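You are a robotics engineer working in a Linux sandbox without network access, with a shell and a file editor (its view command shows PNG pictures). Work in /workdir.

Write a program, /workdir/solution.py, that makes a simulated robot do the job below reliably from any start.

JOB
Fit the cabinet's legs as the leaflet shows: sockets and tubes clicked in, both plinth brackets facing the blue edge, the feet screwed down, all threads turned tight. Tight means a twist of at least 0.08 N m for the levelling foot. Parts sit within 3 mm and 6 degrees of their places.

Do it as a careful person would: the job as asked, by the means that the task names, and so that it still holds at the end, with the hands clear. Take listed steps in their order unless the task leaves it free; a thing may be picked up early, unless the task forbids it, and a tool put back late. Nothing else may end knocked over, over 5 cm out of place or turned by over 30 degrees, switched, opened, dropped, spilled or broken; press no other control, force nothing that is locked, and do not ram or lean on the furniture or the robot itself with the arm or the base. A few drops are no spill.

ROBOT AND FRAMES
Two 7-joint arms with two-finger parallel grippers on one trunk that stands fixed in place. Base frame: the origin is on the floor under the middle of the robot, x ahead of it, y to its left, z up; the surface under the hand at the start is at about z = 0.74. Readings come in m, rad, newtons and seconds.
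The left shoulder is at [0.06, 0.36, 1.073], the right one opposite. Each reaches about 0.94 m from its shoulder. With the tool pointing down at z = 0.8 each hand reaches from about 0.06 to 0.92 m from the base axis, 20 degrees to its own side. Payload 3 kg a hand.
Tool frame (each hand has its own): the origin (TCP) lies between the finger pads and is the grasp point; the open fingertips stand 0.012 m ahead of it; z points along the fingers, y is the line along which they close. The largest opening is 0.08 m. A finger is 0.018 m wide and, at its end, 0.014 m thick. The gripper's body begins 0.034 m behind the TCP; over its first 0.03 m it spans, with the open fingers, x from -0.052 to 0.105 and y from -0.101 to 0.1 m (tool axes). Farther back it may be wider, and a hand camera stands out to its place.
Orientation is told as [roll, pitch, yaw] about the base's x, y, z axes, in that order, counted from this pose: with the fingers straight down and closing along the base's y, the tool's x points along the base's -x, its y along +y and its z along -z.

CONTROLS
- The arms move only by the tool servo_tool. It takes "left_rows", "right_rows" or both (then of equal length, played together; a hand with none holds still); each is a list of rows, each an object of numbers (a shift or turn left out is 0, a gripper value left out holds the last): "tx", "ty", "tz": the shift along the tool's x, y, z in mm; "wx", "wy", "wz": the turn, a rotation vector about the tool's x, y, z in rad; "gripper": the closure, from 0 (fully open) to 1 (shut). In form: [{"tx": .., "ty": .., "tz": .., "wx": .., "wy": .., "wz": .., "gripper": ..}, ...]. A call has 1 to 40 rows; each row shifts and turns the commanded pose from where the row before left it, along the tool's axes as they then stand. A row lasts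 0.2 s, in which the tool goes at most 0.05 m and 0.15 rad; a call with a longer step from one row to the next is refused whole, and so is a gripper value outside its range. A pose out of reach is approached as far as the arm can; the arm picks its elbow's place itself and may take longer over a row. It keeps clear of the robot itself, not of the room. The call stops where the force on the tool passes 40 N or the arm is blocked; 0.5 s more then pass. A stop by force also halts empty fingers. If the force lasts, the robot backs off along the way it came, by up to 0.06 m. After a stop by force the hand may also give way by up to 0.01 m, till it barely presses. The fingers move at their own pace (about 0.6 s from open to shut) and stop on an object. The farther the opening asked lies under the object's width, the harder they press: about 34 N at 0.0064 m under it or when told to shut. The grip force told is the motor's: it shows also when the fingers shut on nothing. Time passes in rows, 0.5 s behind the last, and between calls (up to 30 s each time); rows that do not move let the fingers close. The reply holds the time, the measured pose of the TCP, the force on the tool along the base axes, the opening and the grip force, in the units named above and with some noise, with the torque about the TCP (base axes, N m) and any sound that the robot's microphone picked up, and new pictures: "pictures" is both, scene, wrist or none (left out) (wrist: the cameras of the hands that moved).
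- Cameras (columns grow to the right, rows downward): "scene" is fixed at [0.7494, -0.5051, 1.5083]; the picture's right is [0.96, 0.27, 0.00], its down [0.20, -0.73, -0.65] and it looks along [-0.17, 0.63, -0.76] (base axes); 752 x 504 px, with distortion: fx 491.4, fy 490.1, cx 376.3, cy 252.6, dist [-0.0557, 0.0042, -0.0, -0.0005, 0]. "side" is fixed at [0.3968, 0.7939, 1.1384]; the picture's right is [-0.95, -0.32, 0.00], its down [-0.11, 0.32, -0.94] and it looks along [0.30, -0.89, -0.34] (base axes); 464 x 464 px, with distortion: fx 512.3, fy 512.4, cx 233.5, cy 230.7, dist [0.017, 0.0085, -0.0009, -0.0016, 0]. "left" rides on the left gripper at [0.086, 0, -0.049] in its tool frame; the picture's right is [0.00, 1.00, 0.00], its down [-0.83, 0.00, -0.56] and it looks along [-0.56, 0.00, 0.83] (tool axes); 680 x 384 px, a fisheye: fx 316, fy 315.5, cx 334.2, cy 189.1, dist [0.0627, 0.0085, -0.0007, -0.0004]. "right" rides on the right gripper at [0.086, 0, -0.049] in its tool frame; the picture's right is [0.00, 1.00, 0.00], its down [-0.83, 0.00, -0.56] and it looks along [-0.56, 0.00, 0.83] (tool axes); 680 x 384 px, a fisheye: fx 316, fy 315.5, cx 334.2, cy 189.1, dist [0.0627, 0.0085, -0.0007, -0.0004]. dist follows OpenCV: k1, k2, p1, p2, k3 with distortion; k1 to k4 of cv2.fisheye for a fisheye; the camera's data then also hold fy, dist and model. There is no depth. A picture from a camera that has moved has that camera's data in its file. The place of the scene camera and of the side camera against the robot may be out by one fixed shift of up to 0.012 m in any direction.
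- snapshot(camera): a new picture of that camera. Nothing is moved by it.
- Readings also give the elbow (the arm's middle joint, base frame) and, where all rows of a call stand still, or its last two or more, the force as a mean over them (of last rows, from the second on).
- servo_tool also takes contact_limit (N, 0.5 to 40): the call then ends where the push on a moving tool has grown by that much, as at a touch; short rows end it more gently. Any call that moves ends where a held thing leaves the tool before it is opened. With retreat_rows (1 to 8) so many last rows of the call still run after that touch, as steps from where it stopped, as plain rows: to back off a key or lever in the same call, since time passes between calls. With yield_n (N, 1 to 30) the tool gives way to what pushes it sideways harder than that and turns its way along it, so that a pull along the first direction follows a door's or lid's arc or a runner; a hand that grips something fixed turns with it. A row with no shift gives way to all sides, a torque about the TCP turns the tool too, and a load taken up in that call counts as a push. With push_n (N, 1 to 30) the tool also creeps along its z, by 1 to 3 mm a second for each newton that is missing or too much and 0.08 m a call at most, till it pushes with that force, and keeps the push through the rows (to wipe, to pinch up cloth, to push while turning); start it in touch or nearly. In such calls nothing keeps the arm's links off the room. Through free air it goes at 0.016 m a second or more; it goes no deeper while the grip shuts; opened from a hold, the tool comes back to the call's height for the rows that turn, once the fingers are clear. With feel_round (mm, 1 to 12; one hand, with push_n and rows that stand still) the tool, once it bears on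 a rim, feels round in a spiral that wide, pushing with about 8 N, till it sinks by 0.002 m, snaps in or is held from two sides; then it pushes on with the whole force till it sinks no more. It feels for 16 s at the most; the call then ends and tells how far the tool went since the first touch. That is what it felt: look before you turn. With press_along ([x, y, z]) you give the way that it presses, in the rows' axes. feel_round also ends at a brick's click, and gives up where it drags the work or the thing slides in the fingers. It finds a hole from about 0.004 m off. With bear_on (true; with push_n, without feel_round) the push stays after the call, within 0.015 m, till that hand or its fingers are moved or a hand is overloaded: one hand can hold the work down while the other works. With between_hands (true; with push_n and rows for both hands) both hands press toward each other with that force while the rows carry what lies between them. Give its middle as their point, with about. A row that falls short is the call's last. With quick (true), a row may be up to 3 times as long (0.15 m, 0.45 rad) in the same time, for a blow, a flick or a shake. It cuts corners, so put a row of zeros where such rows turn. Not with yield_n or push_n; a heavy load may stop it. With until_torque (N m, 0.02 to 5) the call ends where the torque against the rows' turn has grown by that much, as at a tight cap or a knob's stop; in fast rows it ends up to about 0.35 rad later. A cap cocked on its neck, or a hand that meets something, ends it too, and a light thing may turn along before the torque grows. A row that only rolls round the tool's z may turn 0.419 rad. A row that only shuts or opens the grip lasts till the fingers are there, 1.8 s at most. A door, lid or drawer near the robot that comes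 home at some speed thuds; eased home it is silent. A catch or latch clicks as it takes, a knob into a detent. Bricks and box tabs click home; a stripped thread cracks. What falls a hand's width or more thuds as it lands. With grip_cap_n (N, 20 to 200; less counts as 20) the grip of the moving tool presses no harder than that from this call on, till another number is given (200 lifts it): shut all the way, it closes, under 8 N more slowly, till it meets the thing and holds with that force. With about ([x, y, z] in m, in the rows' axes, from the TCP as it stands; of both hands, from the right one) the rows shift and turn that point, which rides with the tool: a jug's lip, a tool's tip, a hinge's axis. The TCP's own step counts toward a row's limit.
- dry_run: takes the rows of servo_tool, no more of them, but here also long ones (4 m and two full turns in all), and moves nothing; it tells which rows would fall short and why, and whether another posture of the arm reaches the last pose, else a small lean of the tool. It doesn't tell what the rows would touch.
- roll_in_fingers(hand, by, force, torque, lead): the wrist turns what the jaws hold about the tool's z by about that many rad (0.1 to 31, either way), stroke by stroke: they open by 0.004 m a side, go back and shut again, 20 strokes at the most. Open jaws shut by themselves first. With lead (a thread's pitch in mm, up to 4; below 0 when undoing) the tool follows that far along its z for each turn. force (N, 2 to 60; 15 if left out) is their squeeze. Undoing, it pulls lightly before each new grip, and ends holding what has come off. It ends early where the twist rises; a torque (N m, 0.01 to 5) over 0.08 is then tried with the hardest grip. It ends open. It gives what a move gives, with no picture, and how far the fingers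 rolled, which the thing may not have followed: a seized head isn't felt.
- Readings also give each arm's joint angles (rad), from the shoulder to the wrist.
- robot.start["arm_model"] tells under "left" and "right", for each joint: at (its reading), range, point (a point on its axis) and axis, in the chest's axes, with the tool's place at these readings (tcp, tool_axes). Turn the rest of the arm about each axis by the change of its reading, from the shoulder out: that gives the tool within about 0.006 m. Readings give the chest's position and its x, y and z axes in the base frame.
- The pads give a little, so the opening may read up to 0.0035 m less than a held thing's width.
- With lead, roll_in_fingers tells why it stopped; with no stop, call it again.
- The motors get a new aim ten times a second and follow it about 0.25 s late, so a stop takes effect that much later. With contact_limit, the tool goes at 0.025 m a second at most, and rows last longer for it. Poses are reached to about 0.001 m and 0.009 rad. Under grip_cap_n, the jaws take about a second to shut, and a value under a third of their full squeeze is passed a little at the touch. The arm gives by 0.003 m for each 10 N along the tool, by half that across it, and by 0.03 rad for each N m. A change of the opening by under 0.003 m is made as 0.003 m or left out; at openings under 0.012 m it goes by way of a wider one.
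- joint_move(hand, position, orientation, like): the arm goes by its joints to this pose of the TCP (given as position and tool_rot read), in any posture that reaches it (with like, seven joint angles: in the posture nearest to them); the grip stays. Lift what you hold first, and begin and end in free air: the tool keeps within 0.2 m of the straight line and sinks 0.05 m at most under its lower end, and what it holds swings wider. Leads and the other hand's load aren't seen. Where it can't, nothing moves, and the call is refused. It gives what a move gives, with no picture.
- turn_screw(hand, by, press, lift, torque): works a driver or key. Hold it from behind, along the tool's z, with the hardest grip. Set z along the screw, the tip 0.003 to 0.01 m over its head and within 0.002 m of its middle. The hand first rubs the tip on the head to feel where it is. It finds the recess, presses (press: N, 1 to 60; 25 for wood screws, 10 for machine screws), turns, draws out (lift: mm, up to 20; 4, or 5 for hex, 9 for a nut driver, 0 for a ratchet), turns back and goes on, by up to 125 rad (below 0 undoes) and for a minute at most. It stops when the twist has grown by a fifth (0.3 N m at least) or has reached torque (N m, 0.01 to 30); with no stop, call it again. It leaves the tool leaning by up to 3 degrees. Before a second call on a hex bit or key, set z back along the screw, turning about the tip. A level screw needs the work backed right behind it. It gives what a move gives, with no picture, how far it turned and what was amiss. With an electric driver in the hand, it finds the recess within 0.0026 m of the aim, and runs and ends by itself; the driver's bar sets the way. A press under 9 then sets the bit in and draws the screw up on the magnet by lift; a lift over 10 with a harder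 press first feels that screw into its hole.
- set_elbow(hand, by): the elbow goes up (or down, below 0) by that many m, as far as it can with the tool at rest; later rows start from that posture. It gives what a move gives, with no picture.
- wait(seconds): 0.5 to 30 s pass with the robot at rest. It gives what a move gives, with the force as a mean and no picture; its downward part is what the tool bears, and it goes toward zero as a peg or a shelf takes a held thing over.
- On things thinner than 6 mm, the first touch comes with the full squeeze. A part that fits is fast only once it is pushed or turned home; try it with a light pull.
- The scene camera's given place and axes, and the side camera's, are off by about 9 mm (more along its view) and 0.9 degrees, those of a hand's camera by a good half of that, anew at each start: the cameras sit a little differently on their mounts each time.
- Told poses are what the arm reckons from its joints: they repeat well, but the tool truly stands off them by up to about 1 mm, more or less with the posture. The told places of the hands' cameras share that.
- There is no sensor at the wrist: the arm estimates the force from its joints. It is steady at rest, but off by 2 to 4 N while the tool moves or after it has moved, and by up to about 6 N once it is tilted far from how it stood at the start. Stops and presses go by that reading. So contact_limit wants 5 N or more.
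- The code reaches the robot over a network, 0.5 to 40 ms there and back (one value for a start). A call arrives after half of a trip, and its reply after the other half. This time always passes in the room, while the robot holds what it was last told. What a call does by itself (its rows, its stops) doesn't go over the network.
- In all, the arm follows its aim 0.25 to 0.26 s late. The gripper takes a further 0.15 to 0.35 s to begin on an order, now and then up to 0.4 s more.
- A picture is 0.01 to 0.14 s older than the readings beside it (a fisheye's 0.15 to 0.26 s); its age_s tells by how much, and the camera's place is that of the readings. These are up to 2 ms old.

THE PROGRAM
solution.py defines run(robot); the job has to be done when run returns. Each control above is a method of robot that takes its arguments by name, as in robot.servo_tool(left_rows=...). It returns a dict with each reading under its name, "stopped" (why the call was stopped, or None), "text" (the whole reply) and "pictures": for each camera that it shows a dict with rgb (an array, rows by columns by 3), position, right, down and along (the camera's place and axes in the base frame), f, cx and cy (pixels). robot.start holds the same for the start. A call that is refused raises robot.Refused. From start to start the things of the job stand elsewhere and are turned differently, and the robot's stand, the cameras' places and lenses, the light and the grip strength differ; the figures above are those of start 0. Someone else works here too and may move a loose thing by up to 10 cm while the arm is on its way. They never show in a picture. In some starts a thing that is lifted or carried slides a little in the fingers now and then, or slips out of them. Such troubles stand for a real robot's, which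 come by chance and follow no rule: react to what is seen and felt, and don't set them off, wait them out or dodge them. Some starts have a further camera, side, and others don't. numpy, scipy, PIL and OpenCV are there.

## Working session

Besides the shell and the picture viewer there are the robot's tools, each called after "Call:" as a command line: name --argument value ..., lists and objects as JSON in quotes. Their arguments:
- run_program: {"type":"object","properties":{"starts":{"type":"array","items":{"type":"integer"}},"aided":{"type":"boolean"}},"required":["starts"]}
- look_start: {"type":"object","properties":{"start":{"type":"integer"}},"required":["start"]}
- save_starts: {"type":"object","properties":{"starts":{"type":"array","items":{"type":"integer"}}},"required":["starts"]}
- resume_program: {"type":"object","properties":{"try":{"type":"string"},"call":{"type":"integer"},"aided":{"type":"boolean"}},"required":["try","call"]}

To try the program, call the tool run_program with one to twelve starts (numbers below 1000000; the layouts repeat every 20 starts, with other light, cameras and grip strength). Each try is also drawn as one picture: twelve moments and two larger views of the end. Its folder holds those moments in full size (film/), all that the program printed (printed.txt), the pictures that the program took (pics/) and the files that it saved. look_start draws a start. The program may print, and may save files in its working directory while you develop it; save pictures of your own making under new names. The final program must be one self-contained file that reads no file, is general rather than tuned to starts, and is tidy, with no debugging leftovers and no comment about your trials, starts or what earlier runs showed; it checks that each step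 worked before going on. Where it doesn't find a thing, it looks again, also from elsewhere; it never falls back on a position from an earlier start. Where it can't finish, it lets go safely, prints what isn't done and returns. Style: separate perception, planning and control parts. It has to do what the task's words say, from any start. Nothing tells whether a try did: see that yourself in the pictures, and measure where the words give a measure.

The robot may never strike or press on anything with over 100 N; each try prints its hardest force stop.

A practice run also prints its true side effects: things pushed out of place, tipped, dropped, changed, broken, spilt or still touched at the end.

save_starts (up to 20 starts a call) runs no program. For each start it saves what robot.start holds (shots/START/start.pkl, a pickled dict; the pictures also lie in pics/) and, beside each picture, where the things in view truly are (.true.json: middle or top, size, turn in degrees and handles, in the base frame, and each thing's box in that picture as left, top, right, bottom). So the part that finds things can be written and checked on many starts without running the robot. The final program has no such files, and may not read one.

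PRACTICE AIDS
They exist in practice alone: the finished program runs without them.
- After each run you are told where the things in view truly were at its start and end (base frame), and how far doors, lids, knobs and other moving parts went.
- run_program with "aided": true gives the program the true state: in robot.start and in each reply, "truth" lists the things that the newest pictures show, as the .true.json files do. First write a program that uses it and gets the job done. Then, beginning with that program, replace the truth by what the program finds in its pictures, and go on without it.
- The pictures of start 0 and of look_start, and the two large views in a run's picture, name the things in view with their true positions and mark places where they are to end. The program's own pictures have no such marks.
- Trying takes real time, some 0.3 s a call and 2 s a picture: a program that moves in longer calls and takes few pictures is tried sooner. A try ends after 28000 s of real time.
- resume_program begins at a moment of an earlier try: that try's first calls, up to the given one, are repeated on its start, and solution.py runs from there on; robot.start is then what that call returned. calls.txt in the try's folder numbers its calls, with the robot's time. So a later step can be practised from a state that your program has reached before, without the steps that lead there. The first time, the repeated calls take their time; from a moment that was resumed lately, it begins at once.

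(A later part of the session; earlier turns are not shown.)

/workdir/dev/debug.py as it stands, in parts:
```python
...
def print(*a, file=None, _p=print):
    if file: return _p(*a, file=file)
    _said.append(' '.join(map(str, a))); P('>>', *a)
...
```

```bash
cd /workdir; sed -n 145,170p runs/019_start21/log.txt | cut -c1-200; echo; sed -n 222,262p runs/019_start22/log.txt | cut -c1-200; grep -h "push<click_in" runs/019_start2[0-3]/log.txt | cut -c1-150 | head -70
```

```text
 244.6 r move<carry             p=[754.  -47.6 947.7] r=[ 0.1  0.2 14.8] F=[-1.2 -0.3 -0.2] g=31.4 q=[ 0.1 -0.1  1.2  0.2]   PIC
     sight_hold tube d=[ 0.8  1.6 -0.1] rot=[-0.5 -0.7 -1.9] sup=0.97  0.0s
     sight_leg socket d=[ 0.7 -0.6  0. ] rot=[0. 0. 0.] sup=1.00 [756.9 -51.1 763.7]
 246.2 r settle_at<lead_in      p=[756.8 -50.1 893.2] r=[ 1.   0.6 15.2] F=[-2.6  0.   0.7] g=31.4 q=[ 0.1 -0.1  1.1  0.2]   
 247.1 r settle_at<lead_in      p=[756.  -49.4 892.2] r=[ 1.   0.6 14.7] F=[-2.5  0.3  1.2] g=31.4 q=[ 0.1 -0.1  1.1  0.2]   
 248.0 r settle_at<lead_in      p=[755.4 -50.1 892. ] r=[ 1.   0.6 14.7] F=[-1.4  1.1  1.2] g=31.4 q=[ 0.1 -0.1  1.1  0.2]   
 267.4 r feel_in<lead_in        p=[753.7 -48.1 859.1] r=[-0.5  0.7 14.6] F=[ 1.2 -9.8 10. ] g=31.4 q=[ 0.1 -0.1  1.   0.2]   
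 269.3 r set_gap<let_go         p=[753.8 -48.5 859.4] r=[-0.5  0.7 14.6] F=[-1.7  0.5  0.1] g=54.4 q=[ 0.1 -0.1  1.   0.2]   
 270.9 r let_go<lead_in         p=[750.9 -43.  913.4] r=[ 0.6  0.8 14.6] F=[-2.6  1.1  0.3] g=54.4 q=[ 0.1 -0.1  1.1  0.2]   PIC
     sight_entered tube d=[-1.3  1.4  0.2] rot=[0. 0. 0.] sup=0.93 
     sight_entered tube d=[-1.1  1.3 -2. ] rot=[-0. -0. -0.] sup=0.64 
     sight_entered tube d=[-1.1  1.3 -0.6] rot=[0. 0. 0.] sup=0.61 
     sight_entered tube d=[-1.1  1.3  1.5] rot=[-0. -0. -0.] sup=0.57 
     sight_entered tube d=[-1.1  1.3  0.3] rot=[0. 0. 0.] sup=0.51 
     entered tube over seat [-1.3  1.4  0.2] yaw 162.8 
  plan working_plans 0.2s ('right', array([755.5, -49.8, 780.9]), 'tilt 0 lean 0 skew 0 w 32')
 272.0 r move<click_in          p=[755.6 -47.1 910.6] r=[ 0.5  0.1 16.5] F=[-1.7  1.7  0.7] g=16.3 q=[ 0.1 -0.1  1.1  0.2]   
 273.2 r settle_at<click_in     p=[755.8 -49.  895.7] r=[ 0.  -0.1 16.5] F=[-1.   0.1  0.8] g=16.3 q=[ 0.1 -0.1  1.1  0.2]   
 274.1 r settle_at<click_in     p=[756.4 -47.6 895.5] r=[ 0.  -0.2 16.5] F=[-0.8 -0.6  2.8] g=16.3 q=[ 0.1 -0.1  1.1  0.2]   
 275.0 r settle_at<click_in     p=[755.8 -48.1 895.5] r=[-0.3  0.2 16. ] F=[-0.8  0.7  2.7] g=16.3 q=[ 0.1 -0.1  1.1  0.2]   
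 277.6 r push<click_in          p=[758.1 -48.5 893.7] r=[ 0.  -0.3 16.3] F=[-0.9 -2.5 29.7] g=16.2 q=[ 0.1 -0.1  1.1  0.2] snap  
 278.9 r push<click_in          p=[755.3 -49.7 904.5] r=[ 0.1  0.7 16.3] F=[ 0.7 -0.3 -0.6] g=16.3 q=[ 0.1 -0.1  1.1  0.2] pop  
== fit tube leg 3 True calls 128 t 278.9
 282.6 r park<make_way          p=[ 437.3 -475.3 1071.7] r=[-0.2 -0.1 -0.2] F=[-1.3  1.5  2.3] g=80.0 q=[-0.2 -0.1  1.1 -0.2]   
  plan fitting_plans 2.8s ('left', array([716.9, 261.7, 757.8]), 'tilt 0 lean 0 skew 0 w 32')
 285.5 l move<approach          p=[718.  263.7 894.5] r=[ 0.4 -0.1 -8.7] F=[ 2.   1.  -1.5] g=53.9 q=[ 0.6 -0.4  0.9  0.3]   PIC

 362.8 l move<carry             p=[576.1 151.5 949.4] r=[0.1 0.3 0.2] F=[ 0.8 -0.2  0.1] g=31.9 q=[ 0.8 -0.2  0.8  0.6]   PIC
     sight_hold tube d=[0.6 0.5 0.3] rot=[-0.4 -0.1 -1.2] sup=1.00  0.0s
     sight_leg socket d=[ 0.1 -0.7  0. ] rot=[0. 0. 0.] sup=1.00 [577.  151.2 763.8]
 364.4 l settle_at<lead_in      p=[577.1 150.6 894.5] r=[-0.1  0.1  0.3] F=[ 1.2 -0.3 -0.5] g=31.9 q=[ 0.7 -0.4  0.7  0.7]   
 383.7 l feel_in<lead_in        p=[573.2 150.9 861.3] r=[-0.8 -0.9  2.7] F=[ 8.6 -4.3  8. ] g=31.9 q=[ 0.6 -0.4  0.6  0.7]   
 385.1 l set_gap<let_go         p=[573.3 150.8 861.6] r=[-0.8 -0.9  2.7] F=[ 1.8 -0.6 -0.6] g=53.8 q=[ 0.6 -0.4  0.6  0.7]   
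 386.6 l let_go<lead_in         p=[569.9 153.2 916.5] r=[-0.3  0.3  2.7] F=[ 1.1  0.6 -1. ] g=53.8 q=[ 0.7 -0.3  0.7  0.6]   PIC
     sight_entered tube d=[-0.8 -0.1  0.2] rot=[-0.  0. -0.] sup=0.99 
     sight_entered tube d=[-0.4 -0.1 -4.6] rot=[-0.  0. -0.] sup=0.78 
     sight_entered tube d=[-0.6 -0.1  0.8] rot=[-0.  0. -0.] sup=0.73 
     sight_entered tube d=[-0.6 -0.1  3.5] rot=[ 0. -0.  0.] sup=0.59 
     sight_entered tube d=[-0.6 -0.1 -2.1] rot=[ 0. -0.  0.] sup=0.59 
     entered tube over seat [-0.8 -0.1  0.2] yaw 92.4 
  plan working_plans 0.2s ('left', array([576.2, 151.2, 781. ]), 'tilt 0 lean 0 skew 0 w 32')
 388.2 l move<click_in          p=[576.9 151.5 913.1] r=[ 0.1 -0.1  5.1] F=[-0.2  0.1 -0.5] g=15.9 q=[ 0.7 -0.3  0.7  0.7]   
 389.3 l settle_at<click_in     p=[576.6 151.2 897. ] r=[ 0.1 -0.1  5.1] F=[ 0.9 -0.8  1. ] g=15.9 q=[ 0.7 -0.3  0.7  0.7]   
 391.8 l push<click_in          p=[577.7 151.2 893.9] r=[-0.2  0.2  5. ] F=[-1.6 -0.4 28.7] g=15.9 q=[ 0.7 -0.3  0.7  0.7] snap  
 393.1 l push<click_in          p=[575.2 152.5 911. ] r=[-0.3  0.9  4.7] F=[ 1.4 -0.3 -1.4] g=15.9 q=[ 0.7 -0.3  0.7  0.7] pop  
== fit tube leg 2 True calls 171 t 393.1
 395.9 l park<make_way          p=[ 439.9  479.7 1073. ] r=[ 0.  -0.1  0.3] F=[ 0.6 -0.3 -0.4] g=80.0 q=[ 0.3  0.1  1.1 -0.4]   
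  plan fitting_plans 1.7s ('right', array([ 791.8, -208. ,  757.3]), 'tilt 0 lean 0 skew 0 w 41')
 399.4 r move<approach          p=[ 789.9 -208.8  839.4] r=[-0.2 -0.2 -0.3] F=[ 0.4 -1.9 -1. ] g=63.1 q=[ 0.  -0.   0.9  0.2]   PIC
     sight_part bracket d=[2.3 0.5 0. ] rot=[0.  0.  0.1] sup=0.82 
 400.6 r settle_at<approach     p=[ 791.4 -208.9  823.9] r=[ 0.2  0.2 -0.3] F=[ 0.6 -2.  -0.2] g=63.1 q=[ 0.  -0.   0.9  0.2]   
 401.5 r settle_at<approach     p=[ 791.7 -208.1  824.1] r=[-0.1 -0.3 -0.4] F=[ 0.  -1.5 -1.4] g=63.1 q=[ 0.  -0.   0.9  0.2]   
 404.2 r creep<approach         p=[ 790.4 -207.6  777. ] r=[ 0.2  0.2 -0.4] F=[0.2 0.2 0.2] g=63.1 q=[ 0.  -0.   0.9  0.2]   
 406.0 r close_on<pick          p=[ 790.3 -207.6  777.1] r=[ 0.2  0.1 -0.4] F=[0.1 0.  0.2] g=39.3 q=[ 0.  -0.   0.9  0.2]   
 409.2 r move<carry             p=[573.6 -50.4 961.3] r=[0.  0.2 0. ] F=[0.3 0.2 0.2] g=39.3 q=[ 0.1 -0.   0.9  0.6]   PIC
     sight_hold bracket d=[-0.2  1.2  1. ] rot=[-0.  -0.1  0.7] sup=0.60  0.5s
     sight_leg tube d=[ 0.8 -0.6  0. ] rot=[0. 0. 0.] sup=0.97 [578.5 -50.  780.8]
 411.2 r settle_at<lead_in      p=[574.9 -50.5 903.3] r=[ 0.3 -0.1 -0.5] F=[ 0.  -3.   0.7] g=39.3 q=[ 0.1 -0.   0.7  0.6]   
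 412.1 r settle_at<lead_in      p=[575.4 -51.7 904.7] r=[-0.1  0.2 -1. ] F=[-0.3 -1.6 -0.2] g=39.3 q=[ 0.1 -0.   0.8  0.6]   
 415.4 r creep<lead_in          p=[575.2 -51.7 885.8] r=[ 0.4  0.3 -1. ] F=[-0.1 -2.6 -0.1] g=39.3 q=[ 0.1 -0.   0.7  0.6]   
 417.8 r creep<run_down         p=[575.3 -51.1 850.5] r=[ 0.4  0.3 -1. ] F=[ 0.4 -1.3  0. ] g=39.3 q=[ 0.1 -0.1  0.6  0.6]   
 418.7 r run_down<lead_in       p=[575.3 -51.1 850.7] r=[ 0.4  0.3 -1. ] F=[ 0.4 -1.3  0.1] g=39.3 q=[ 0.1 -0.1  0.6  0.6]   PIC
     sight_hold bracket d=[ 0.1 -0.2 -0. ] rot=[ 0.  -1.2  0.1] sup=0.67  0.4s
 420.2 r set_gap<let_go         p=[575.2 -51.1 850.7] r=[ 0.4  0.3 -1. ] F=[ 0.3 -1.3  0. ] g=63.3 q=[ 0.1 -0.1  0.6  0.6]   
 421.7 r let_go<lead_in         p=[575.  -51.5 910.7] r=[ 0.4  0.3 -1. ] F=[-0.8 -1.5 -1. ] g=63.3 q=[ 0.1 -0.   0.8  0.6]   PIC
     sight_leg tube d=[-0.1  0.2  0. ] rot=[0. 0. 0.] sup=1.00 [578.4 -49.8 780.8]
     sight_entered bracket d=[ 0.1  0.1 -1.2] rot=[0.  0.  0.1] sup=0.80 
     sight_entered bracket d=[ 0.1  0.1 -7.1] rot=[0.  0.  0.1] sup=0.80 
 117.3 r push<click_in          p=[755.1 -49.7 823.4] r=[ 0.5  0.1 33.7] F=[-3.3 -1.4 30.4] g=25.5 q=[ 0.1 -0.1  1.  -0.1] snap  
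 118.7 r push<click_in          p=[751.9 -51.1 834.2] r=[ 1.   1.1 33.8] F=[-0.1  1.8  0.3] g=25.5 q=[ 0.1 -0.1  1.  -0.1]   
 153.7 l push<click_in          p=[572.  -52.1 822.7] r=[ -0.2   0.5 -64.3] F=[-4.8  4.5 31.1] g=25.2 q=[ 0.8 -0.8  0.9  0. ] snap  
 155.0 l push<click_in          p=[570.7 -51.  837.3] r=[ -0.5   1.1 -64.4] F=[-0.7 -0.4 -0.1] g=25.0 q=[ 0.8 -0.8  0.9 -0. ]   
 184.6 l push<click_in          p=[754.2 147.3 823.4] r=[  0.1  -0.5 -12.5] F=[-1.9 -0.6 28.9] g=24.7 q=[ 0.6 -0.6  0.9  0.4] snap  
 185.9 l push<click_in          p=[751.2 147.6 835.9] r=[  0.2   0.3 -12.4] F=[-1.2  0.6  0.8] g=24.7 q=[ 0.6 -0.6  1.   0.4]   
 217.0 l push<click_in          p=[575.3 149.  824.6] r=[  0.3  -0.1 -16.8] F=[-0.7  1.   0.9] g=24.7 q=[ 0.6 -0.6  0.6  0.5] snap stopped in row 5 (l
 218.3 l push<click_in          p=[575.3 148.9 854. ] r=[  0.2  -0.2 -16.7] F=[-1.7  0.  -0.8] g=24.7 q=[ 0.7 -0.5  0.6  0.5]   
 261.4 r push<click_in          p=[758.1 -49.7 893.6] r=[ 0.  -0.4 17.4] F=[-1.8 -0.5  3.7] g=15.9 q=[ 0.1 -0.1  1.1  0.2] snap stopped in row 5 (righ
 262.7 r push<click_in          p=[757.8 -49.9 923. ] r=[ 0.1 -0.4 17.4] F=[ 0.5 -0.7  0.2] g=15.9 q=[ 0.1 -0.1  1.1  0.1]   
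 306.8 l push<click_in          p=[756.4 148.  893.6] r=[  0.1   0.4 -18.6] F=[-2.7  0.4 29.9] g=16.1 q=[ 0.5 -0.4  1.   0.2] snap  
 308.1 l push<click_in          p=[753.5 149.4 905.2] r=[ -0.1   1.4 -18.5] F=[ 0.2 -2.7  1.6] g=15.9 q=[ 0.5 -0.4  1.1  0.2]   
 351.4 r push<click_in          p=[575.6 -50.4 893.4] r=[ 0.1 -0.5 11.6] F=[-0.2  0.2 30. ] g=16.6 q=[ 0.1 -0.1  0.7  0.4] snap  
 352.7 r push<click_in          p=[573.3 -52.1 907. ] r=[-0.2  0.2 11.6] F=[-0.9  1.7  0. ] g=16.6 q=[ 0.1 -0.1  0.8  0.4]   
 395.0 l push<click_in          p=[577.  149.2 893.4] r=[ 0.   0.5 -1. ] F=[-2.7 -1.1 28.7] g=15.9 q=[ 0.6 -0.3  0.7  0.6] snap  
 396.3 l push<click_in          p=[574.7 150.8 910.8] r=[ 0.2  1.2 -1. ] F=[-1.2 -1.2  0.3] g=16.1 q=[ 0.6 -0.2  0.7  0.5]   
 120.8 r push<click_in          p=[755.1 -46.8 824.3] r=[-0.4 -0.3 42.3] F=[-5.7 -2.4 27.6] g=25.0 q=[ 0.1 -0.1  1.  -0.3] snap  
 122.1 r push<click_in          p=[752.4 -48.5 837.4] r=[ 0.   0.2 42.2] F=[-1.4  1.3  0.5] g=25.0 q=[ 0.1 -0.1  1.  -0.3]   
 155.8 l push<click_in          p=[579.9 -53.4 823.6] r=[  0.3  -0.4 -63.2] F=[-3.3  4.9 31.4] g=25.1 q=[ 0.8 -0.8  0.9  0. ] snap  
 157.1 l push<click_in          p=[577.4 -51.1 837.8] r=[  0.2  -0.3 -62.7] F=[ 0.8  1.1 -0.8] g=25.0 q=[ 0.8 -0.8  0.9  0. ]   
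 188.9 l push<click_in          p=[756.9 149.5 823.6] r=[ -0.4   0.1 -18.1] F=[-2.4  1.6 28.9] g=25.3 q=[ 0.6 -0.6  1.   0.3] snap  
 190.2 l push<click_in          p=[754.5 150.9 837.5] r=[ -0.8   0.7 -18.5] F=[ 2.4 -0.2 -2.2] g=25.0 q=[ 0.6 -0.6  1.   0.2]   
 224.2 l push<click_in          p=[579.3 150.2 824.5] r=[ 0.2  1.7 -6. ] F=[-1.2  0.1 29. ] g=25.3 q=[ 0.6 -0.5  0.6  0.6]   
 225.6 l push<click_in          p=[576.4 151.4 841.7] r=[ 0.1  2.  -6. ] F=[ 0.3  0.8 -1.1] g=25.0 q=[ 0.6 -0.5  0.7  0.6]   
 230.4 l push<click_in          p=[579.  150.  853.4] r=[ 0.1 -0.3 -5.9] F=[-0.6  1.1 -1.1] g=25.0 q=[ 0.6 -0.5  0.6  0.6]   
 277.6 r push<click_in          p=[758.1 -48.5 893.7] r=[ 0.  -0.3 16.3] F=[-0.9 -2.5 29.7] g=16.2 q=[ 0.1 -0.1  1.1  0.2] snap  
 278.9 r push<click_in          p=[755.3 -49.7 904.5] r=[ 0.1  0.7 16.3] F=[ 0.7 -0.3 -0.6] g=16.3 q=[ 0.1 -0.1  1.1  0.2] pop  
 323.1 l push<click_in          p=[758.6 148.3 893.6] r=[ -0.1   0.1 -19.6] F=[-3.2  0.6 29.9] g=16.6 q=[ 0.5 -0.4  1.   0.2] snap  
 324.4 l push<click_in          p=[756.6 150.7 905. ] r=[ -0.5   0.9 -19.7] F=[1.  0.7 0.2] g=16.8 q=[ 0.5 -0.4  1.1  0.2]   
 369.0 r push<click_in          p=[575.8 -47.4 893.7] r=[-0.1  0.1 20. ] F=[-2.9  1.4 27.8] g=15.7 q=[ 0.2 -0.1  0.7  0.3] snap  
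 370.4 r push<click_in          p=[573.  -48.9 908.5] r=[-0.7  0.4 20. ] F=[-1.7  4.  -1.5] g=15.8 q=[ 0.2 -0.1  0.8  0.3]   
 413.5 l push<click_in          p=[580.1 146.2 893.9] r=[ -0.1  -0.5 -21.4] F=[-0.2 -0.6 31.3] g=16.3 q=[ 0.6 -0.3  0.7  0.2] snap  
 414.8 l push<click_in          p=[577.3 148.  908.9] r=[ -0.3   0.1 -21.4] F=[ 0.8  1.7 -1.5] g=16.3 q=[ 0.6 -0.3  0.7  0.2]   
 118.7 r push<click_in          p=[753.5 -50.1 823.4] r=[-0.5 -0.3 45. ] F=[-4.9 -4.3 27.2] g=25.1 q=[ 0.2 -0.2  1.  -0.3] snap  
 120.0 r push<click_in          p=[750.2 -51.4 834.8] r=[-0.2  0.5 45. ] F=[-0.1 -1.5 -2.1] g=24.8 q=[ 0.2 -0.2  1.  -0.3]   
 155.0 l push<click_in          p=[577.1 -49.3 823.4] r=[ -0.3   0.3 -57.1] F=[ 0.   0.8 29.8] g=25.4 q=[ 0.8 -0.8  0.9  0.1] snap  
 156.3 l push<click_in          p=[576.2 -45.9 837.5] r=[ -1.    1.1 -57.2] F=[ 0.2  0.3 -1.3] g=25.2 q=[ 0.8 -0.8  0.9  0.1]   
 186.1 l push<click_in          p=[575.8 151.7 823.5] r=[ 0.2 -0.2  1.9] F=[-1.9  0.7 29.6] g=25.4 q=[ 0.7 -0.6  0.6  0.8] snap  
 187.4 l push<click_in          p=[573.2 152.3 841. ] r=[0.8 0.1 1.9] F=[ 0.8  0.2 -1.7] g=25.0 q=[ 0.7 -0.6  0.6  0.8]   
 219.0 l push<click_in          p=[755.8 152.  823.7] r=[  0.2   0.6 -19.8] F=[ 0.3  0.5 28.1] g=25.0 q=[ 0.6 -0.6  1.   0.2] snap  
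 220.3 l push<click_in          p=[753.  153.7 836.8] r=[  0.5   1.5 -19.8] F=[ 0.5 -0.5 -0.8] g=25.0 q=[ 0.6 -0.6  1.   0.2]   
 263.8 r push<click_in          p=[757.5 -49.2 893.4] r=[ 0.  -0.6 13.2] F=[-2.5 -3.  30.4] g=16.6 q=[ 0.2 -0.2  1.1  0.3] snap  
 265.1 r push<click_in          p=[754.6 -50.4 902.4] r=[-0.3  0.2 13.2] F=[-0.9 -1.4 -0.6] g=16.6 q=[ 0.2 -0.2  1.1  0.3]   
 301.7 l push<click_in          p=[757.  152.3 893.9] r=[ -0.3  -0.2 -15.2] F=[ 1.1  0.2 29.7] g=16.5 q=[ 0.6 -0.5  1.   0.3] snap  
 303.1 l push<click_in          p=[753.8 153.5 904.5] r=[ -0.4   0.7 -15.2] F=[ 0.3 -0.5 -1.7] g=16.5 q=[ 0.6 -0.5  1.1  0.3]   
 347.3 r push<click_in          p=[575.9 -48.7 893.2] r=[-0.1 -0.7 20.8] F=[-2.6 -2.  30.5] g=16.6 q=[ 0.2 -0.1  0.7  0.3] snap  
 348.6 r push<click_in          p=[573.1 -50.9 907.3] r=[ 0.1  0.  20.8] F=[ 0.  -1.1 -1.2] g=16.5 q=[ 0.2 -0.1  0.8  0.2]   
 391.8 l push<click_in          p=[577.7 151.2 893.9] r=[-0.2  0.2  5. ] F=[-1.6 -0.4 28.7] g=15.9 q=[ 0.7 -0.3  0.7  0.7] snap  
 393.1 l push<click_in          p=[575.2 152.5 911. ] r=[-0.3  0.9  4.7] F=[ 1.4 -0.3 -1.4] g=15.9 q=[ 0.7 -0.3  0.7  0.7] pop  
 121.1 r push<click_in          p=[755.2 -48.9 823.4] r=[-0.4  0.4 40.2] F=[-1.6 -2.4 29.1] g=25.6 q=[ 0.2 -0.2  1.  -0.2] snap  
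 122.4 r push<click_in          p=[751.7 -49.8 836. ] r=[-0.4  1.2 40.2] F=[ 1.7 -1.7  1.2] g=25.6 q=[ 0.2 -0.2  1.  -0.2]   
 158.7 l push<click_in          p=[575.5 -51.3 823.9] r=[  0.1  -0.4 -65.3] F=[ 0.   3.5 31.4] g=25.1 q=[ 0.7 -0.7  0.9 -0. ] snap  
 160.0 l push<click_in          p=[572.9 -49.4 837. ] r=[ -0.2   0.2 -65.3] F=[ 0.8  1.6 -1.2] g=25.0 q=[ 0.8 -0.7  0.9 -0. ]   
 188.4 l push<click_in          p=[576.4 150.8 823.6] r=[ 0.  -0.6 -5.1] F=[ 1.1  2.5 29.9] g=25.0 q=[ 0.6 -0.6  0.6  0.7] snap  
 189.8 l push<click_in          p=[573.3 152.3 840.9] r=[ 0.  -0.4 -5. ] F=[ 2.5  1.8 -1.4] g=25.0 q=[ 0.6 -0.5  0.6  0.6]   
 218.4 l push<click_in          p=[754.8 150.5 824. ] r=[ -0.3   0.  -17.7] F=[ 0.6  2.3 29.4] g=25.8 q=[ 0.5 -0.5  0.9  0.2] snap  
 219.7 l push<click_in          p=[751.8 152.4 835.4] r=[ -0.7   1.  -17.7] F=[ 1.3  5.  -1.8] g=25.4 q=[ 0.5 -0.5  1.   0.2]   
 248.6 r push<click_in          p=[756.5 -50.  893.9] r=[-0.2 -0.1 19.1] F=[-3.1 -1.8 30.2] g=15.8 q=[ 0.1 -0.1  1.1  0.1] snap  
 249.9 r push<click_in          p=[754.2 -50.4 903.8] r=[-0.8  0.6 19. ] F=[ 0.2 -0.8  0.6] g=15.8 q=[ 0.1 -0.1  1.1  0.2]   
 292.8 l push<click_in          p=[756.7 150.7 894.4] r=[ 0.   0.6 -9.3] F=[-0.9  1.9 30. ] g=16.6 q=[ 0.5 -0.4  1.   0.3] snap  
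 294.1 l push<click_in          p=[754.  151.6 905.7] r=[ 0.1  1.7 -9.3] F=[-0.4  1.8 -2.1] g=16.6 q=[ 0.5 -0.4  1.1  0.3]   
 339.6 r push<click_in          p=[574.7 -50.9 893.7] r=[ 0.  -0.1 15.4] F=[-3.6  1.1 31. ] g=16.0 q=[ 0.2 -0.1  0.7  0.3] snap  
 340.9 r push<click_in          p=[572.  -52.8 907.4] r=[ 0.   0.6 15.4] F=[-0.2  1.4 -0.9] g=16.0 q=[ 0.2 -0.1  0.8  0.3]   
 382.5 l push<click_in          p=[575.6 150.  894.3] r=[ 0.3 -0.1 -2.2] F=[2.4 1.3 1.2] g=16.4 q=[ 0.5 -0.3  0.7  0.5] snap stopped in row 4 (left ha
 383.8 l push<click_in          p=[575.4 150.3 924.2] r=[ 0.3 -0.1 -2.2] F=[1.3 2.1 0. ] g=16.4 q=[ 0.6 -0.2  0.7  0.5]   
```

```bash
cd /workdir; for s in 21 22; do echo "-- $s"; grep -nE "\] +(snap|pop|click|thud|crack|[a-z]+)" runs/019_start$s/log.txt | grep -E "q=\[[^]]*\] [a-z]" | cut -c1-190; done; cat runs/019_start2*/log.txt runs/019_start3*/log.txt | grep -oE "q=\[[^]]*\] [a-z, ]+" | sed 's/q=\[[^]]*\] //' | awk '{print $1,$2}' | sort | uniq -c
```

```text
-- 21
60: 120.8 r push<click_in          p=[755.1 -46.8 824.3] r=[-0.4 -0.3 42.3] F=[-5.7 -2.4 27.6] g=25.0 q=[ 0.1 -0.1  1.  -0.3] snap  
83: 155.8 l push<click_in          p=[579.9 -53.4 823.6] r=[  0.3  -0.4 -63.2] F=[-3.3  4.9 31.4] g=25.1 q=[ 0.8 -0.8  0.9  0. ] snap  
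106: 188.9 l push<click_in          p=[756.9 149.5 823.6] r=[ -0.4   0.1 -18.1] F=[-2.4  1.6 28.9] g=25.3 q=[ 0.6 -0.6  1.   0.3] snap  
135: 229.1 l creep<push             p=[579.1 150.  823.9] r=[ 0.1 -0.1 -5.9] F=[-1.3 -1.1  2.3] g=25.0 q=[ 0.6 -0.5  0.6  0.7] snap stopped in row 6 (left hand): the force on the tool passed
165: 277.6 r push<click_in          p=[758.1 -48.5 893.7] r=[ 0.  -0.3 16.3] F=[-0.9 -2.5 29.7] g=16.2 q=[ 0.1 -0.1  1.1  0.2] snap  
166: 278.9 r push<click_in          p=[755.3 -49.7 904.5] r=[ 0.1  0.7 16.3] F=[ 0.7 -0.3 -0.6] g=16.3 q=[ 0.1 -0.1  1.1  0.2] pop  
192: 323.1 l push<click_in          p=[758.6 148.3 893.6] r=[ -0.1   0.1 -19.6] F=[-3.2  0.6 29.9] g=16.6 q=[ 0.5 -0.4  1.   0.2] snap  
219: 369.0 r push<click_in          p=[575.8 -47.4 893.7] r=[-0.1  0.1 20. ] F=[-2.9  1.4 27.8] g=15.7 q=[ 0.2 -0.1  0.7  0.3] snap  
245: 413.5 l push<click_in          p=[580.1 146.2 893.9] r=[ -0.1  -0.5 -21.4] F=[-0.2 -0.6 31.3] g=16.3 q=[ 0.6 -0.3  0.7  0.2] snap  
-- 22
57: 118.7 r push<click_in          p=[753.5 -50.1 823.4] r=[-0.5 -0.3 45. ] F=[-4.9 -4.3 27.2] g=25.1 q=[ 0.2 -0.2  1.  -0.3] snap  
83: 155.0 l push<click_in          p=[577.1 -49.3 823.4] r=[ -0.3   0.3 -57.1] F=[ 0.   0.8 29.8] g=25.4 q=[ 0.8 -0.8  0.9  0.1] snap  
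106: 186.1 l push<click_in          p=[575.8 151.7 823.5] r=[ 0.2 -0.2  1.9] F=[-1.9  0.7 29.6] g=25.4 q=[ 0.7 -0.6  0.6  0.8] snap  
132: 219.0 l push<click_in          p=[755.8 152.  823.7] r=[  0.2   0.6 -19.8] F=[ 0.3  0.5 28.1] g=25.0 q=[ 0.6 -0.6  1.   0.2] snap  
158: 263.8 r push<click_in          p=[757.5 -49.2 893.4] r=[ 0.  -0.6 13.2] F=[-2.5 -3.  30.4] g=16.6 q=[ 0.2 -0.2  1.1  0.3] snap  
186: 301.7 l push<click_in          p=[757.  152.3 893.9] r=[ -0.3  -0.2 -15.2] F=[ 1.1  0.2 29.7] g=16.5 q=[ 0.6 -0.5  1.   0.3] snap  
212: 347.3 r push<click_in          p=[575.9 -48.7 893.2] r=[-0.1 -0.7 20.8] F=[-2.6 -2.  30.5] g=16.6 q=[ 0.2 -0.1  0.7  0.3] snap  
238: 391.8 l push<click_in          p=[577.7 151.2 893.9] r=[-0.2  0.2  5. ] F=[-1.6 -0.4 28.7] g=15.9 q=[ 0.7 -0.3  0.7  0.7] snap  
239: 393.1 l push<click_in          p=[575.2 152.5 911. ] r=[-0.3  0.9  4.7] F=[ 1.4 -0.3 -1.4] g=15.9 q=[ 0.7 -0.3  0.7  0.7] pop  
   2705  
      2 pop 
     89 snap 
      7 snap stopped
     92 stopped in
     86 the twist
      1 thud, thud,
```

```bash
cd /workdir; cp solution.py /tmp/sol019.py; cat > solution.py <<'EOF'
import numpy as np
def show(r, tag):
    print(tag, round(r['t'],1), np.round(np.array(r['right_position'])*1e3,1), np.round(r['right_wrist_force'],1), np.round(r['right_moment'],2), r.get('heard'), r.get('stopped'))
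def run(robot):
    show(robot.start, 'start'); print(robot.start['text'])
    for k in range(12):
        r = robot.servo_tool(right_rows=[{'tz': -2.5}]); show(r, k)
        if r.get('heard'): print(r['text'])
EOF
```

```text
(no output)
```

Call:
resume_program --try "runs/019_start21" --call 127

```text
start 21: the program ran to its end; ended at 286 s after 12 calls; force stops 1, the hardest at 44 N; side effects: none; picture: runs/020_start21/film.png
truly, at the start (base frame, m): plinth bracket middle [0.788, 0.308, 0.77], turned -90.0 degrees; plinth bracket middle [0.788, -0.208, 0.77], turned -90.0 degrees; leg socket middle [0.54, 0.263, 0.783], turned -90.0 degrees; leg socket middle [0.63, 0.263, 0.783], turned -90.0 degrees; leg socket middle [0.54, 0.353, 0.783], turned -90.0 degrees; leg socket middle [0.63, 0.353, 0.783], turned -90.0 degrees; leg tube middle [0.715, 0.263, 0.808], turned -90.0 degrees; leg tube middle [0.715, 0.353, 0.808], turned -90.0 degrees; leg tube middle [0.715, -0.163, 0.808], turned -90.0 degrees; leg tube middle [0.715, -0.253, 0.808], turned -90.0 degrees; levelling foot middle [0.54, -0.163, 0.796], turned -90.0 degrees; levelling foot middle [0.63, -0.163, 0.796], turned -90.0 degrees; levelling foot middle [0.54, -0.253, 0.796], turned -90.0 degrees; levelling foot middle [0.63, -0.253, 0.796], turned -90.0 degrees; cabinet floor panel middle [0.665, 0.05, 0.767], turned -90.0 degrees; cabinet legs board middle [0.66, 0.05, 0.76], turned -90.0 degrees
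truly, at the end (base frame, m): plinth bracket middle [0.788, 0.308, 0.77], turned -90.0 degrees; plinth bracket middle [0.788, -0.208, 0.77], turned -90.0 degrees; leg socket middle [0.754, -0.05, 0.788], turned -94.0 degrees; leg socket middle [0.574, -0.049, 0.788], turned -150.0 degrees; leg socket middle [0.575, 0.15, 0.788], turned -87.0 degrees; leg socket middle [0.754, 0.151, 0.788], turned -107.0 degrees; leg tube middle [0.715, 0.263, 0.808], turned -90.0 degrees; leg tube middle [0.715, 0.353, 0.808], turned -90.0 degrees; leg tube middle [0.755, -0.05, 0.831], turned -88.0 degrees; leg tube middle [0.715, -0.253, 0.808], turned -90.0 degrees; levelling foot middle [0.54, -0.163, 0.796], turned -90.0 degrees; levelling foot middle [0.63, -0.163, 0.796], turned -90.0 degrees; levelling foot middle [0.54, -0.253, 0.796], turned -90.0 degrees; levelling foot middle [0.63, -0.253, 0.796], turned -90.0 degrees; cabinet floor panel middle [0.665, 0.05, 0.767], turned -90.0 degrees; cabinet legs board middle [0.66, 0.05, 0.76], turned -90.0 degrees
start 277.6 [758.1 -48.3 893.9] [-0.9 -2.5 29.7] [ 0.03 -0.22  0.06] snap None
t: 277.6
left_position: [0.4388, 0.48, 1.0735]
left_tool_rot: [-0.007, 0.002, -0.001]
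left_wrist_force: [0.3, 0.6, 0.5]
left_mean force: [0.18, 0.49, 0.58]
left_moment: [-0.13, -0.23, -0.02]
left_finger_gap: 0.0798
left_finger_force: 0.1
left_joint angles: [-0.707, -0.49, 0.368, 2.525, 0.199, 1.091, -0.473]
left_elbow: [0.0181, 0.2849, 1.3882]
right_position: [0.7581, -0.0483, 0.8939]
right_tool_rot: [0.0, -0.005, 0.284]
right_wrist_force: [-0.9, -2.5, 29.7]
right_mean force: [-1.53, -2.3, 25.22]
right_moment: [0.03, -0.22, 0.06]
right_finger_gap: 0.0162
right_finger_force: 0.0
right_joint angles: [0.351, 0.897, 0.106, 1.162, -0.096, 1.082, 0.176]
right_elbow: [0.3371, -0.2491, 1.2059]
right joints allow a turn about the tool's z of: [2.094, -4.014]
chest position: [-0.0007, 0.0001, 1.073]
chest axes: [[1.0, 0.0, 0.0007], [0.0, 1.0, 0.0], [-0.0007, 0.0, 1.0]]
heard: snap
stops so far: 1, the hardest at 44 N
0 278.3 [758.2 -48.4 893.9] [ 1.1 -1.1 25.6] [-0.07 -0.2   0.2 ] None None
1 279.0 [758.2 -48.4 893.9] [ 3.6 -0.4 21.9] [-0.03 -0.24  0.22] None None
2 279.8 [758.1 -48.5 893.9] [ 5.8  0.8 16.8] [-0.02 -0.3   0.21] None None
3 280.5 [758.1 -48.4 893.9] [ 3.5 -0.7 14.9] [-0.02 -0.36  0.2 ] None None
4 281.2 [758.  -48.4 893.9] [ 5.4  0.1 10.2] [ 0.03 -0.38  0.2 ] None None
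5 281.9 [757.6 -48.6 894. ] [4.7 0.8 7.1] [ 0.07 -0.3   0.2 ] None None
6 282.7 [755.7 -49.  894. ] [ 2.2 -0.4  4. ] [ 0.04 -0.18  0.24] None None
7 283.6 [755.4 -49.1 894.6] [0.8 0.1 0.4] [ 0.07 -0.09  0.2 ] None None
8 284.3 [755.2 -49.1 897.5] [ 0.2  0.3 -0.2] [ 0.1  -0.17  0.21] None None
9 285.0 [755.2 -49.2 899.9] [ 0.1 -0.3 -0.6] [ 0.11 -0.22  0.2 ] None None
10 285.8 [755.4 -49.4 902.3] [-0.4  1.  -0.7] [ 0.   -0.24  0.18] None None
11 286.5 [755.4 -49.4 905.3] [ 0.8  1.2 -0.8] [-0.06 -0.12  0.07] None None
```

```bash
cd /workdir; cat > solution.py <<'EOF'
import numpy as np
def show(r, tag):
    print(tag, round(r['t'],1), np.round(np.array(r['right_position'])*1e3,1), np.round(r['right_wrist_force'],1), np.round(r['right_moment'],2), r.get('heard'), r.get('stopped'))
def run(robot):
    show(robot.start, 'start')
    r = robot.servo_tool(right_rows=[{'tz': -10}]*3+[{}]); show(r, 'fast')
    for k in range(6):
        r = robot.servo_tool(right_rows=[{'tz': (r['right_position'][2]-0.896)*1e3},{}]); show(r, 'down')
        r = robot.servo_tool(right_rows=[{}]*10, push_n=30, yield_n=3); show(r, 'push')
        r = robot.servo_tool(right_rows=[{'tz': -10}]*3+[{}]); show(r, 'fast')
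EOF
```

```text
(no output)
```

Call:
resume_program --try "runs/019_start21" --call 127

```text
start 21: the program ran to its end; ended at 308 s after 19 calls; force stops 0; side effects: none; picture: runs/021_start21/film.png
truly, at the start (base frame, m): plinth bracket middle [0.788, 0.308, 0.77], turned -90.0 degrees; plinth bracket middle [0.788, -0.208, 0.77], turned -90.0 degrees; leg socket middle [0.54, 0.263, 0.783], turned -90.0 degrees; leg socket middle [0.63, 0.263, 0.783], turned -90.0 degrees; leg socket middle [0.54, 0.353, 0.783], turned -90.0 degrees; leg socket middle [0.63, 0.353, 0.783], turned -90.0 degrees; leg tube middle [0.715, 0.263, 0.808], turned -90.0 degrees; leg tube middle [0.715, 0.353, 0.808], turned -90.0 degrees; leg tube middle [0.715, -0.163, 0.808], turned -90.0 degrees; leg tube middle [0.715, -0.253, 0.808], turned -90.0 degrees; levelling foot middle [0.54, -0.163, 0.796], turned -90.0 degrees; levelling foot middle [0.63, -0.163, 0.796], turned -90.0 degrees; levelling foot middle [0.54, -0.253, 0.796], turned -90.0 degrees; levelling foot middle [0.63, -0.253, 0.796], turned -90.0 degrees; cabinet floor panel middle [0.665, 0.05, 0.767], turned -90.0 degrees; cabinet legs board middle [0.66, 0.05, 0.76], turned -90.0 degrees
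truly, at the end (base frame, m): plinth bracket middle [0.788, 0.308, 0.77], turned -90.0 degrees; plinth bracket middle [0.788, -0.208, 0.77], turned -90.0 degrees; leg socket middle [0.755, -0.05, 0.788], turned -94.0 degrees; leg socket middle [0.574, -0.049, 0.788], turned -150.0 degrees; leg socket middle [0.575, 0.15, 0.788], turned -87.0 degrees; leg socket middle [0.755, 0.151, 0.788], turned -107.0 degrees; leg tube middle [0.715, 0.263, 0.808], turned -90.0 degrees; leg tube middle [0.715, 0.353, 0.808], turned -90.0 degrees; leg tube middle [0.755, -0.05, 0.831], turned -88.0 degrees; leg tube middle [0.715, -0.253, 0.808], turned -90.0 degrees; levelling foot middle [0.54, -0.163, 0.796], turned -90.0 degrees; levelling foot middle [0.63, -0.163, 0.796], turned -90.0 degrees; levelling foot middle [0.54, -0.253, 0.796], turned -90.0 degrees; levelling foot middle [0.63, -0.253, 0.796], turned -90.0 degrees; cabinet floor panel middle [0.665, 0.05, 0.767], turned -90.0 degrees; cabinet legs board middle [0.66, 0.05, 0.76], turned -90.0 degrees
start 277.6 [758.1 -48.3 893.9] [-0.9 -2.5 29.7] [ 0.03 -0.22  0.06] snap None
fast 278.9 [755.2 -49.9 904.7] [ 0.7 -0.3 -0.6] [ 0.12 -0.07  0.28] pop None
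down 279.8 [755.5 -49.8 896.7] [ 0.1 -1.1  2.3] [ 0.19 -0.09  0.39] None None
push 282.3 [756.4 -49.4 893.8] [-1.4 -2.2 29.4] [0.3  0.07 0.39] snap None
fast 283.7 [753.5 -49.7 904.3] [-1.1  0.8 -0.5] [-0.02 -0.29  0.17] None None
down 284.6 [753.6 -49.8 896.5] [-0.2 -0.1  1.7] [ 0.04 -0.32  0.21] None None
push 287.1 [753.6 -49.5 894. ] [-2.5 -1.9 29.8] [-0.02 -0.23  0.25] None None
fast 288.5 [751.  -51.3 904.4] [-1.   1.2  0. ] [-0.12 -0.3   0.25] None None
down 289.4 [751.1 -51.2 896.2] [-0.6 -0.4  1.6] [ 0.09 -0.22  0.21] None None
push 291.9 [750.9 -51.  894.1] [-2.5 -1.1 29.7] [ 0.03 -0.13  0.21] None None
fast 293.3 [749.1 -52.3 905.2] [-0.7  1.   0.4] [-0.04 -0.22  0.09] None None
down 294.2 [749.5 -52.2 895.4] [-0.5  1.1  1.1] [-0.01 -0.19  0.15] None None
push 296.7 [748.9 -52.2 893.9] [-1.1  0.5 30.1] [-0.03 -0.3   0.14] None None
fast 298.1 [745.8 -53.  904.5] [-0.6 -0.3 -0.4] [ 0.06 -0.28  0.05] None None
down 299.0 [745.4 -53.9 895.8] [-1.1  0.3  0.9] [ 0.07 -0.26  0.06] None None
push 301.5 [745.2 -53.6 894. ] [-2.5 -0.2 30. ] [ 0.06 -0.36  0.14] None None
fast 302.9 [741.8 -55.  904.3] [-0.1  0.2 -1.2] [ 0.   -0.28  0.17] None None
down 303.8 [742.1 -54.8 896.4] [-0.6  0.7  0.2] [-0.04 -0.25  0.16] None None
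push 306.3 [741.8 -54.9 893.7] [-1.8 -0.4 30.5] [ 0.12 -0.27  0.2 ] None None
fast 307.7 [738.8 -57.  903.9] [0.8 1.8 1.1] [-0.16 -0.12  0.22] None None
```

```bash
cd /workdir; grep -nE "screw|== fit (foot|bracket)|feel_in|entered (foot|bracket) over" runs/019_start22/log.txt | tail -42 | cut -c1-220; echo; grep -nE "screw|== fit (foot|bracket)|feel_in|entered (foot|bracket) over" runs/019_start21/log.txt | sed -n 12,30p | cut -c1-220
```

```text
174: 294.6 l feel_in<lead_in        p=[755.2 148.  861.3] r=[  1.4  -0.7 -14.4] F=[ 1.5 -0.4  0. ] g=31.5 q=[ 0.6 -0.6  1.   0.3]  stopped in row 3 (left hand): it sank and bears again, or is held from two sides; the com
200: 339.5 r feel_in<lead_in        p=[573.1 -52.2 861.8] r=[-0.3 -0.6 15.7] F=[-0.4 -1.9  7.3] g=31.5 q=[ 0.2 -0.1  0.6  0.4]   
226: 383.7 l feel_in<lead_in        p=[573.2 150.9 861.3] r=[-0.8 -0.9  2.7] F=[ 8.6 -4.3  8. ] g=31.9 q=[ 0.6 -0.4  0.6  0.7]   
273:     entered bracket over seat [ 0.1  0.1 -1.2] yaw 0.0 
274:== fit bracket leg 1 True calls 186 t 421.7
305:     entered bracket over seat [ 0.4 -0.  -1.1] yaw 0.1 
306:== fit bracket leg 2 True calls 199 t 448.6
317: 482.2 l feel_in<lead_in        p=[754.8 151.3 928.8] r=[  1.1  -0.1 -45.4] F=[ 4.3 -1.1  7.5] g=54.5 q=[ 0.6 -0.4  1.1 -0.3]   
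326:     entered foot over seat [-0.3  1.6 12.7] yaw 104.7 
332: 566.0 l screw<screw_down       p=[755.8 150.9 916.9] r=[  -0.4   -0.5 -169.5] F=[ 1.4 -0.4  0.2] g=69.3 q=[ 0.5 -0.4  1.1 -2.4]  the twist at the wrist rose to the torque asked for 
333: 579.4 l screw<screw_down       p=[756.2 150.8 917.2] r=[ -0.1  -0.2 177.5] F=[ 0.7  0.7 -0.2] g=69.8 q=[ 0.6 -0.5  1.1 -2.7]  the twist at the wrist rose to the torque asked for 
334: 580.5 l set_gap<screw_down     p=[756.2 150.8 917.1] r=[ -0.1  -0.2 177.5] F=[ 0.6  0.6 -0.2] g=79.8 q=[ 0.6 -0.5  1.1 -2.7]   
335: 582.0 l screw_down<fit         p=[756.2 151.1 977.4] r=[ -0.1  -0.2 177.5] F=[ 0.8 -1.2 -1.7] g=79.8 q=[ 0.6 -0.4  1.2 -2.7]   PIC
342:     entered foot over seat [ 0.2 -0.3  0.9] yaw 104.7 
343:== fit foot leg 4 True calls 217 t 582.0
355: 620.1 r feel_in<lead_in        p=[755.4 -49.9 929.1] r=[ 0.6  0.  45.1] F=[1. 1. 6.] g=54.6 q=[-0.   0.   1.1 -0.4]   
364:     entered foot over seat [-0.7 -1.1 13. ] yaw -105.0 
370: 696.0 r screw<screw_down       p=[755.2 -50.6 919.3] r=[  0.5   0.  -92. ] F=[ 0.5 -1.6 -0.7] g=69.6 q=[-0.3  0.2  1.1  1.9]   
371: 719.5 r screw<screw_down       p=[754.9 -51.  919. ] r=[-0.2  0.  99.3] F=[-1.4 -1.5 -0.1] g=69.2 q=[ 0.3 -0.3  1.1 -1.2]  the twist at the wrist rose to the torque asked for 
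372: 732.4 r screw<screw_down       p=[754.9 -50.5 919.1] r=[ 0.   0.1 91.5] F=[-0.7 -1.3 -1.2] g=70.1 q=[ 0.3 -0.2  1.1 -1.1]  the twist at the wrist rose to the torque asked for 
373: 733.5 r set_gap<screw_down     p=[754.9 -50.5 919.1] r=[ 0.   0.1 91.5] F=[-0.7 -1.2 -1.2] g=80.0 q=[ 0.3 -0.2  1.1 -1.1]   
374: 735.0 r screw_down<fit         p=[754.8 -51.  979. ] r=[ 0.   0.1 91.5] F=[-1.5 -1.3  0.2] g=80.0 q=[ 0.3 -0.2  1.2 -1.1]   PIC
381:     entered foot over seat [-1.  -1.8  0.8] yaw -107.8 
382:== fit foot leg 3 True calls 237 t 735.0
393: 755.5 r feel_in<lead_in        p=[575.6 -50.7 929.8] r=[ 0.8  0.1 15.1] F=[ 0.2 -0.7  0.6] g=54.7 q=[ 0.2 -0.1  0.8  0.3]  stopped in row 3 (right hand): it sank and bears again, or is held from two sides; the comma
402:     entered foot over seat [-0.8  0.2 12.2] yaw -33.7 
408: 828.1 r screw<screw_down       p=[574.2 -50.4 921.1] r=[ -0.6  -0.7 -71.3] F=[-0.2 -1.7 -0.2] g=69.6 q=[-0.  -0.   0.8  1.8]   
409: 853.1 r screw<screw_down       p=[574.5 -51.2 920.5] r=[ 0.1  0.8 67. ] F=[-0.4 -3.2 -0.9] g=69.3 q=[ 0.3 -0.2  0.8 -0.5]  the twist at the wrist rose to the torque asked for 
410: 866.2 r screw<screw_down       p=[574.5 -50.9 920.4] r=[ 0.   0.8 58.9] F=[-0.2 -2.2 -0.5] g=69.9 q=[ 0.3 -0.2  0.8 -0.4]  the twist at the wrist rose to the torque asked for 
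411: 867.2 r set_gap<screw_down     p=[574.5 -50.9 920.4] r=[ 0.   0.8 58.9] F=[-0.1 -1.9 -0.5] g=80.0 q=[ 0.3 -0.2  0.8 -0.4]   
412: 868.7 r screw_down<fit         p=[574.6 -50.2 981. ] r=[ 0.   0.8 58.9] F=[ 0.8 -1.3 -0.5] g=80.0 q=[ 0.3 -0.1  0.9 -0.4]   PIC
419:     entered foot over seat [-1.6  0.   0.5] yaw -33.7 
420:== fit foot leg 1 True calls 256 t 868.7
431: 890.0 r feel_in<lead_in        p=[575.8 150.3 930.4] r=[-0.4  0.1 15. ] F=[-1.6 -2.9  0. ] g=54.3 q=[ 0.3 -0.2  1.1  0.6]  stopped in row 3 (right hand): it sank and bears again, or is held from two sides; the comma
440:     entered foot over seat [-0.8  1.4 12.7] yaw -75.3 
448: 965.9 r screw<screw_down       p=[574.6 150.3 919.4] r=[ -0.3   0.  -59.2] F=[-0.3 -2.6  0.5] g=69.6 q=[-0.1  0.1  1.   1.8]   
449: 990.7 r screw<screw_down       p=[575.  149.9 918.7] r=[ 0.5 -0.2 77.7] F=[ 0.3 -2.2 -1.1] g=69.2 q=[ 0.3 -0.3  1.  -0.4]  the twist at the wrist rose to the torque asked for 
450:1003.9 r screw<screw_down       p=[575.  150.1 918.8] r=[ 0.2 -0.3 68.6] F=[-0.4 -1.8 -1.9] g=69.8 q=[ 0.3 -0.2  1.  -0.3]  the twist at the wrist rose to the torque asked for 
451:1005.0 r set_gap<screw_down     p=[575.  150.1 918.7] r=[ 0.2 -0.3 68.6] F=[-0.3 -1.7 -1.8] g=79.8 q=[ 0.3 -0.2  1.  -0.3]   
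452:1006.5 r screw_down<fit         p=[574.9 149.8 978.6] r=[ 0.2 -0.3 68.6] F=[ 0.8 -0.5 -2.2] g=79.8 q=[ 0.3 -0.2  1.1 -0.3]   PIC
459:     entered foot over seat [-1.5  0.7  1.3] yaw -74.2 
460:== fit foot leg 2 True calls 277 t 1006.5

315:     entered bracket over seat [ 0.3  0.3 -1. ] yaw -0.5 
316:== fit bracket leg 2 True calls 209 t 492.5
327: 525.9 l feel_in<lead_in        p=[757.8 148.4 929.3] r=[  0.2   0.1 -46. ] F=[-10.1  -1.7   8.5] g=54.1 q=[ 0.5 -0.4  1.1 -0.3]   
336:     entered foot over seat [ 0.4  0.9 12.7] yaw 89.0 
342: 611.1 l screw<screw_down       p=[755.7 150.1 917.9] r=[  -0.8   -0.5 -168.8] F=[ 0.3 -0.6 -0.6] g=69.3 q=[ 0.5 -0.4  1.1 -2.4]  the twist at the wrist rose to the torque asked for 
343: 624.1 l screw<screw_down       p=[755.5 149.7 918. ] r=[ -0.4  -0.3 179.2] F=[-1.9  0.8 -1.1] g=69.8 q=[ 0.6 -0.5  1.1 -2.6]  the twist at the wrist rose to the torque asked for 
344: 625.3 l set_gap<screw_down     p=[755.5 149.7 918. ] r=[ -0.4  -0.3 179.2] F=[-1.9  0.9 -1.1] g=79.7 q=[ 0.6 -0.5  1.1 -2.6]   
345: 626.8 l screw_down<fit         p=[755.6 149.3 977.4] r=[ -0.4  -0.3 179.2] F=[ 1.4 -0.3 -0.7] g=79.7 q=[ 0.6 -0.4  1.2 -2.6]   PIC
352:     entered foot over seat [-0.6 -0.6  0.3] yaw 89.0 
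353:== fit foot leg 4 True calls 227 t 626.8
367: 667.5 r feel_in<lead_in        p=[758.3 -44.8 915.2] r=[ 0.2  3.5 59.9] F=[-1.4  1.6  7.4] g=54.9 q=[-0.1  0.   1.2 -0.6]   
376:     entered foot over seat [ 0.1 -1.5  1.5] yaw 77.6 
382: 743.7 r screw<screw_down       p=[754.2 -49.2 917.8] r=[  0.6  -0.3 -86.5] F=[-0.9  1.  -0.5] g=70.2 q=[-0.3  0.2  1.1  1.8]   
383: 807.8 r screw<screw_down       p=[753.3 -48.6 918.5] r=[  0.7  -0.6 -87.1] F=[-0.7 -0.3 -0.5] g=69.8 q=[-0.2  0.2  1.1  1.9]   
384: 808.9 r set_gap<screw_down     p=[753.3 -48.6 918.5] r=[  0.7  -0.6 -87.1] F=[-0.8 -0.2 -0.4] g=79.8 q=[-0.2  0.2  1.1  1.9]   
385: 810.4 r screw_down<fit         p=[752.9 -48.3 978.4] r=[  0.8  -0.6 -87. ] F=[-1.9 -1.3 -1.2] g=79.8 q=[-0.2  0.2  1.2  1.9]   PIC
392:     entered foot over seat [ 1.1 -0.2  1.5] yaw 77.6 
399: 880.4 r screw<screw_down       p=[753.6 -49.2 916.4] r=[  0.9   0.1 -84.8] F=[ 0.6 -1.1 -0.5] g=69.9 q=[-0.2  0.2  1.1  1.8]   
400: 944.0 r screw<screw_down       p=[752.7 -49.8 917. ] r=[  0.9   0.3 -85.9] F=[-1.7  1.5  0.3] g=69.9 q=[-0.2  0.2  1.1  1.8]   
```

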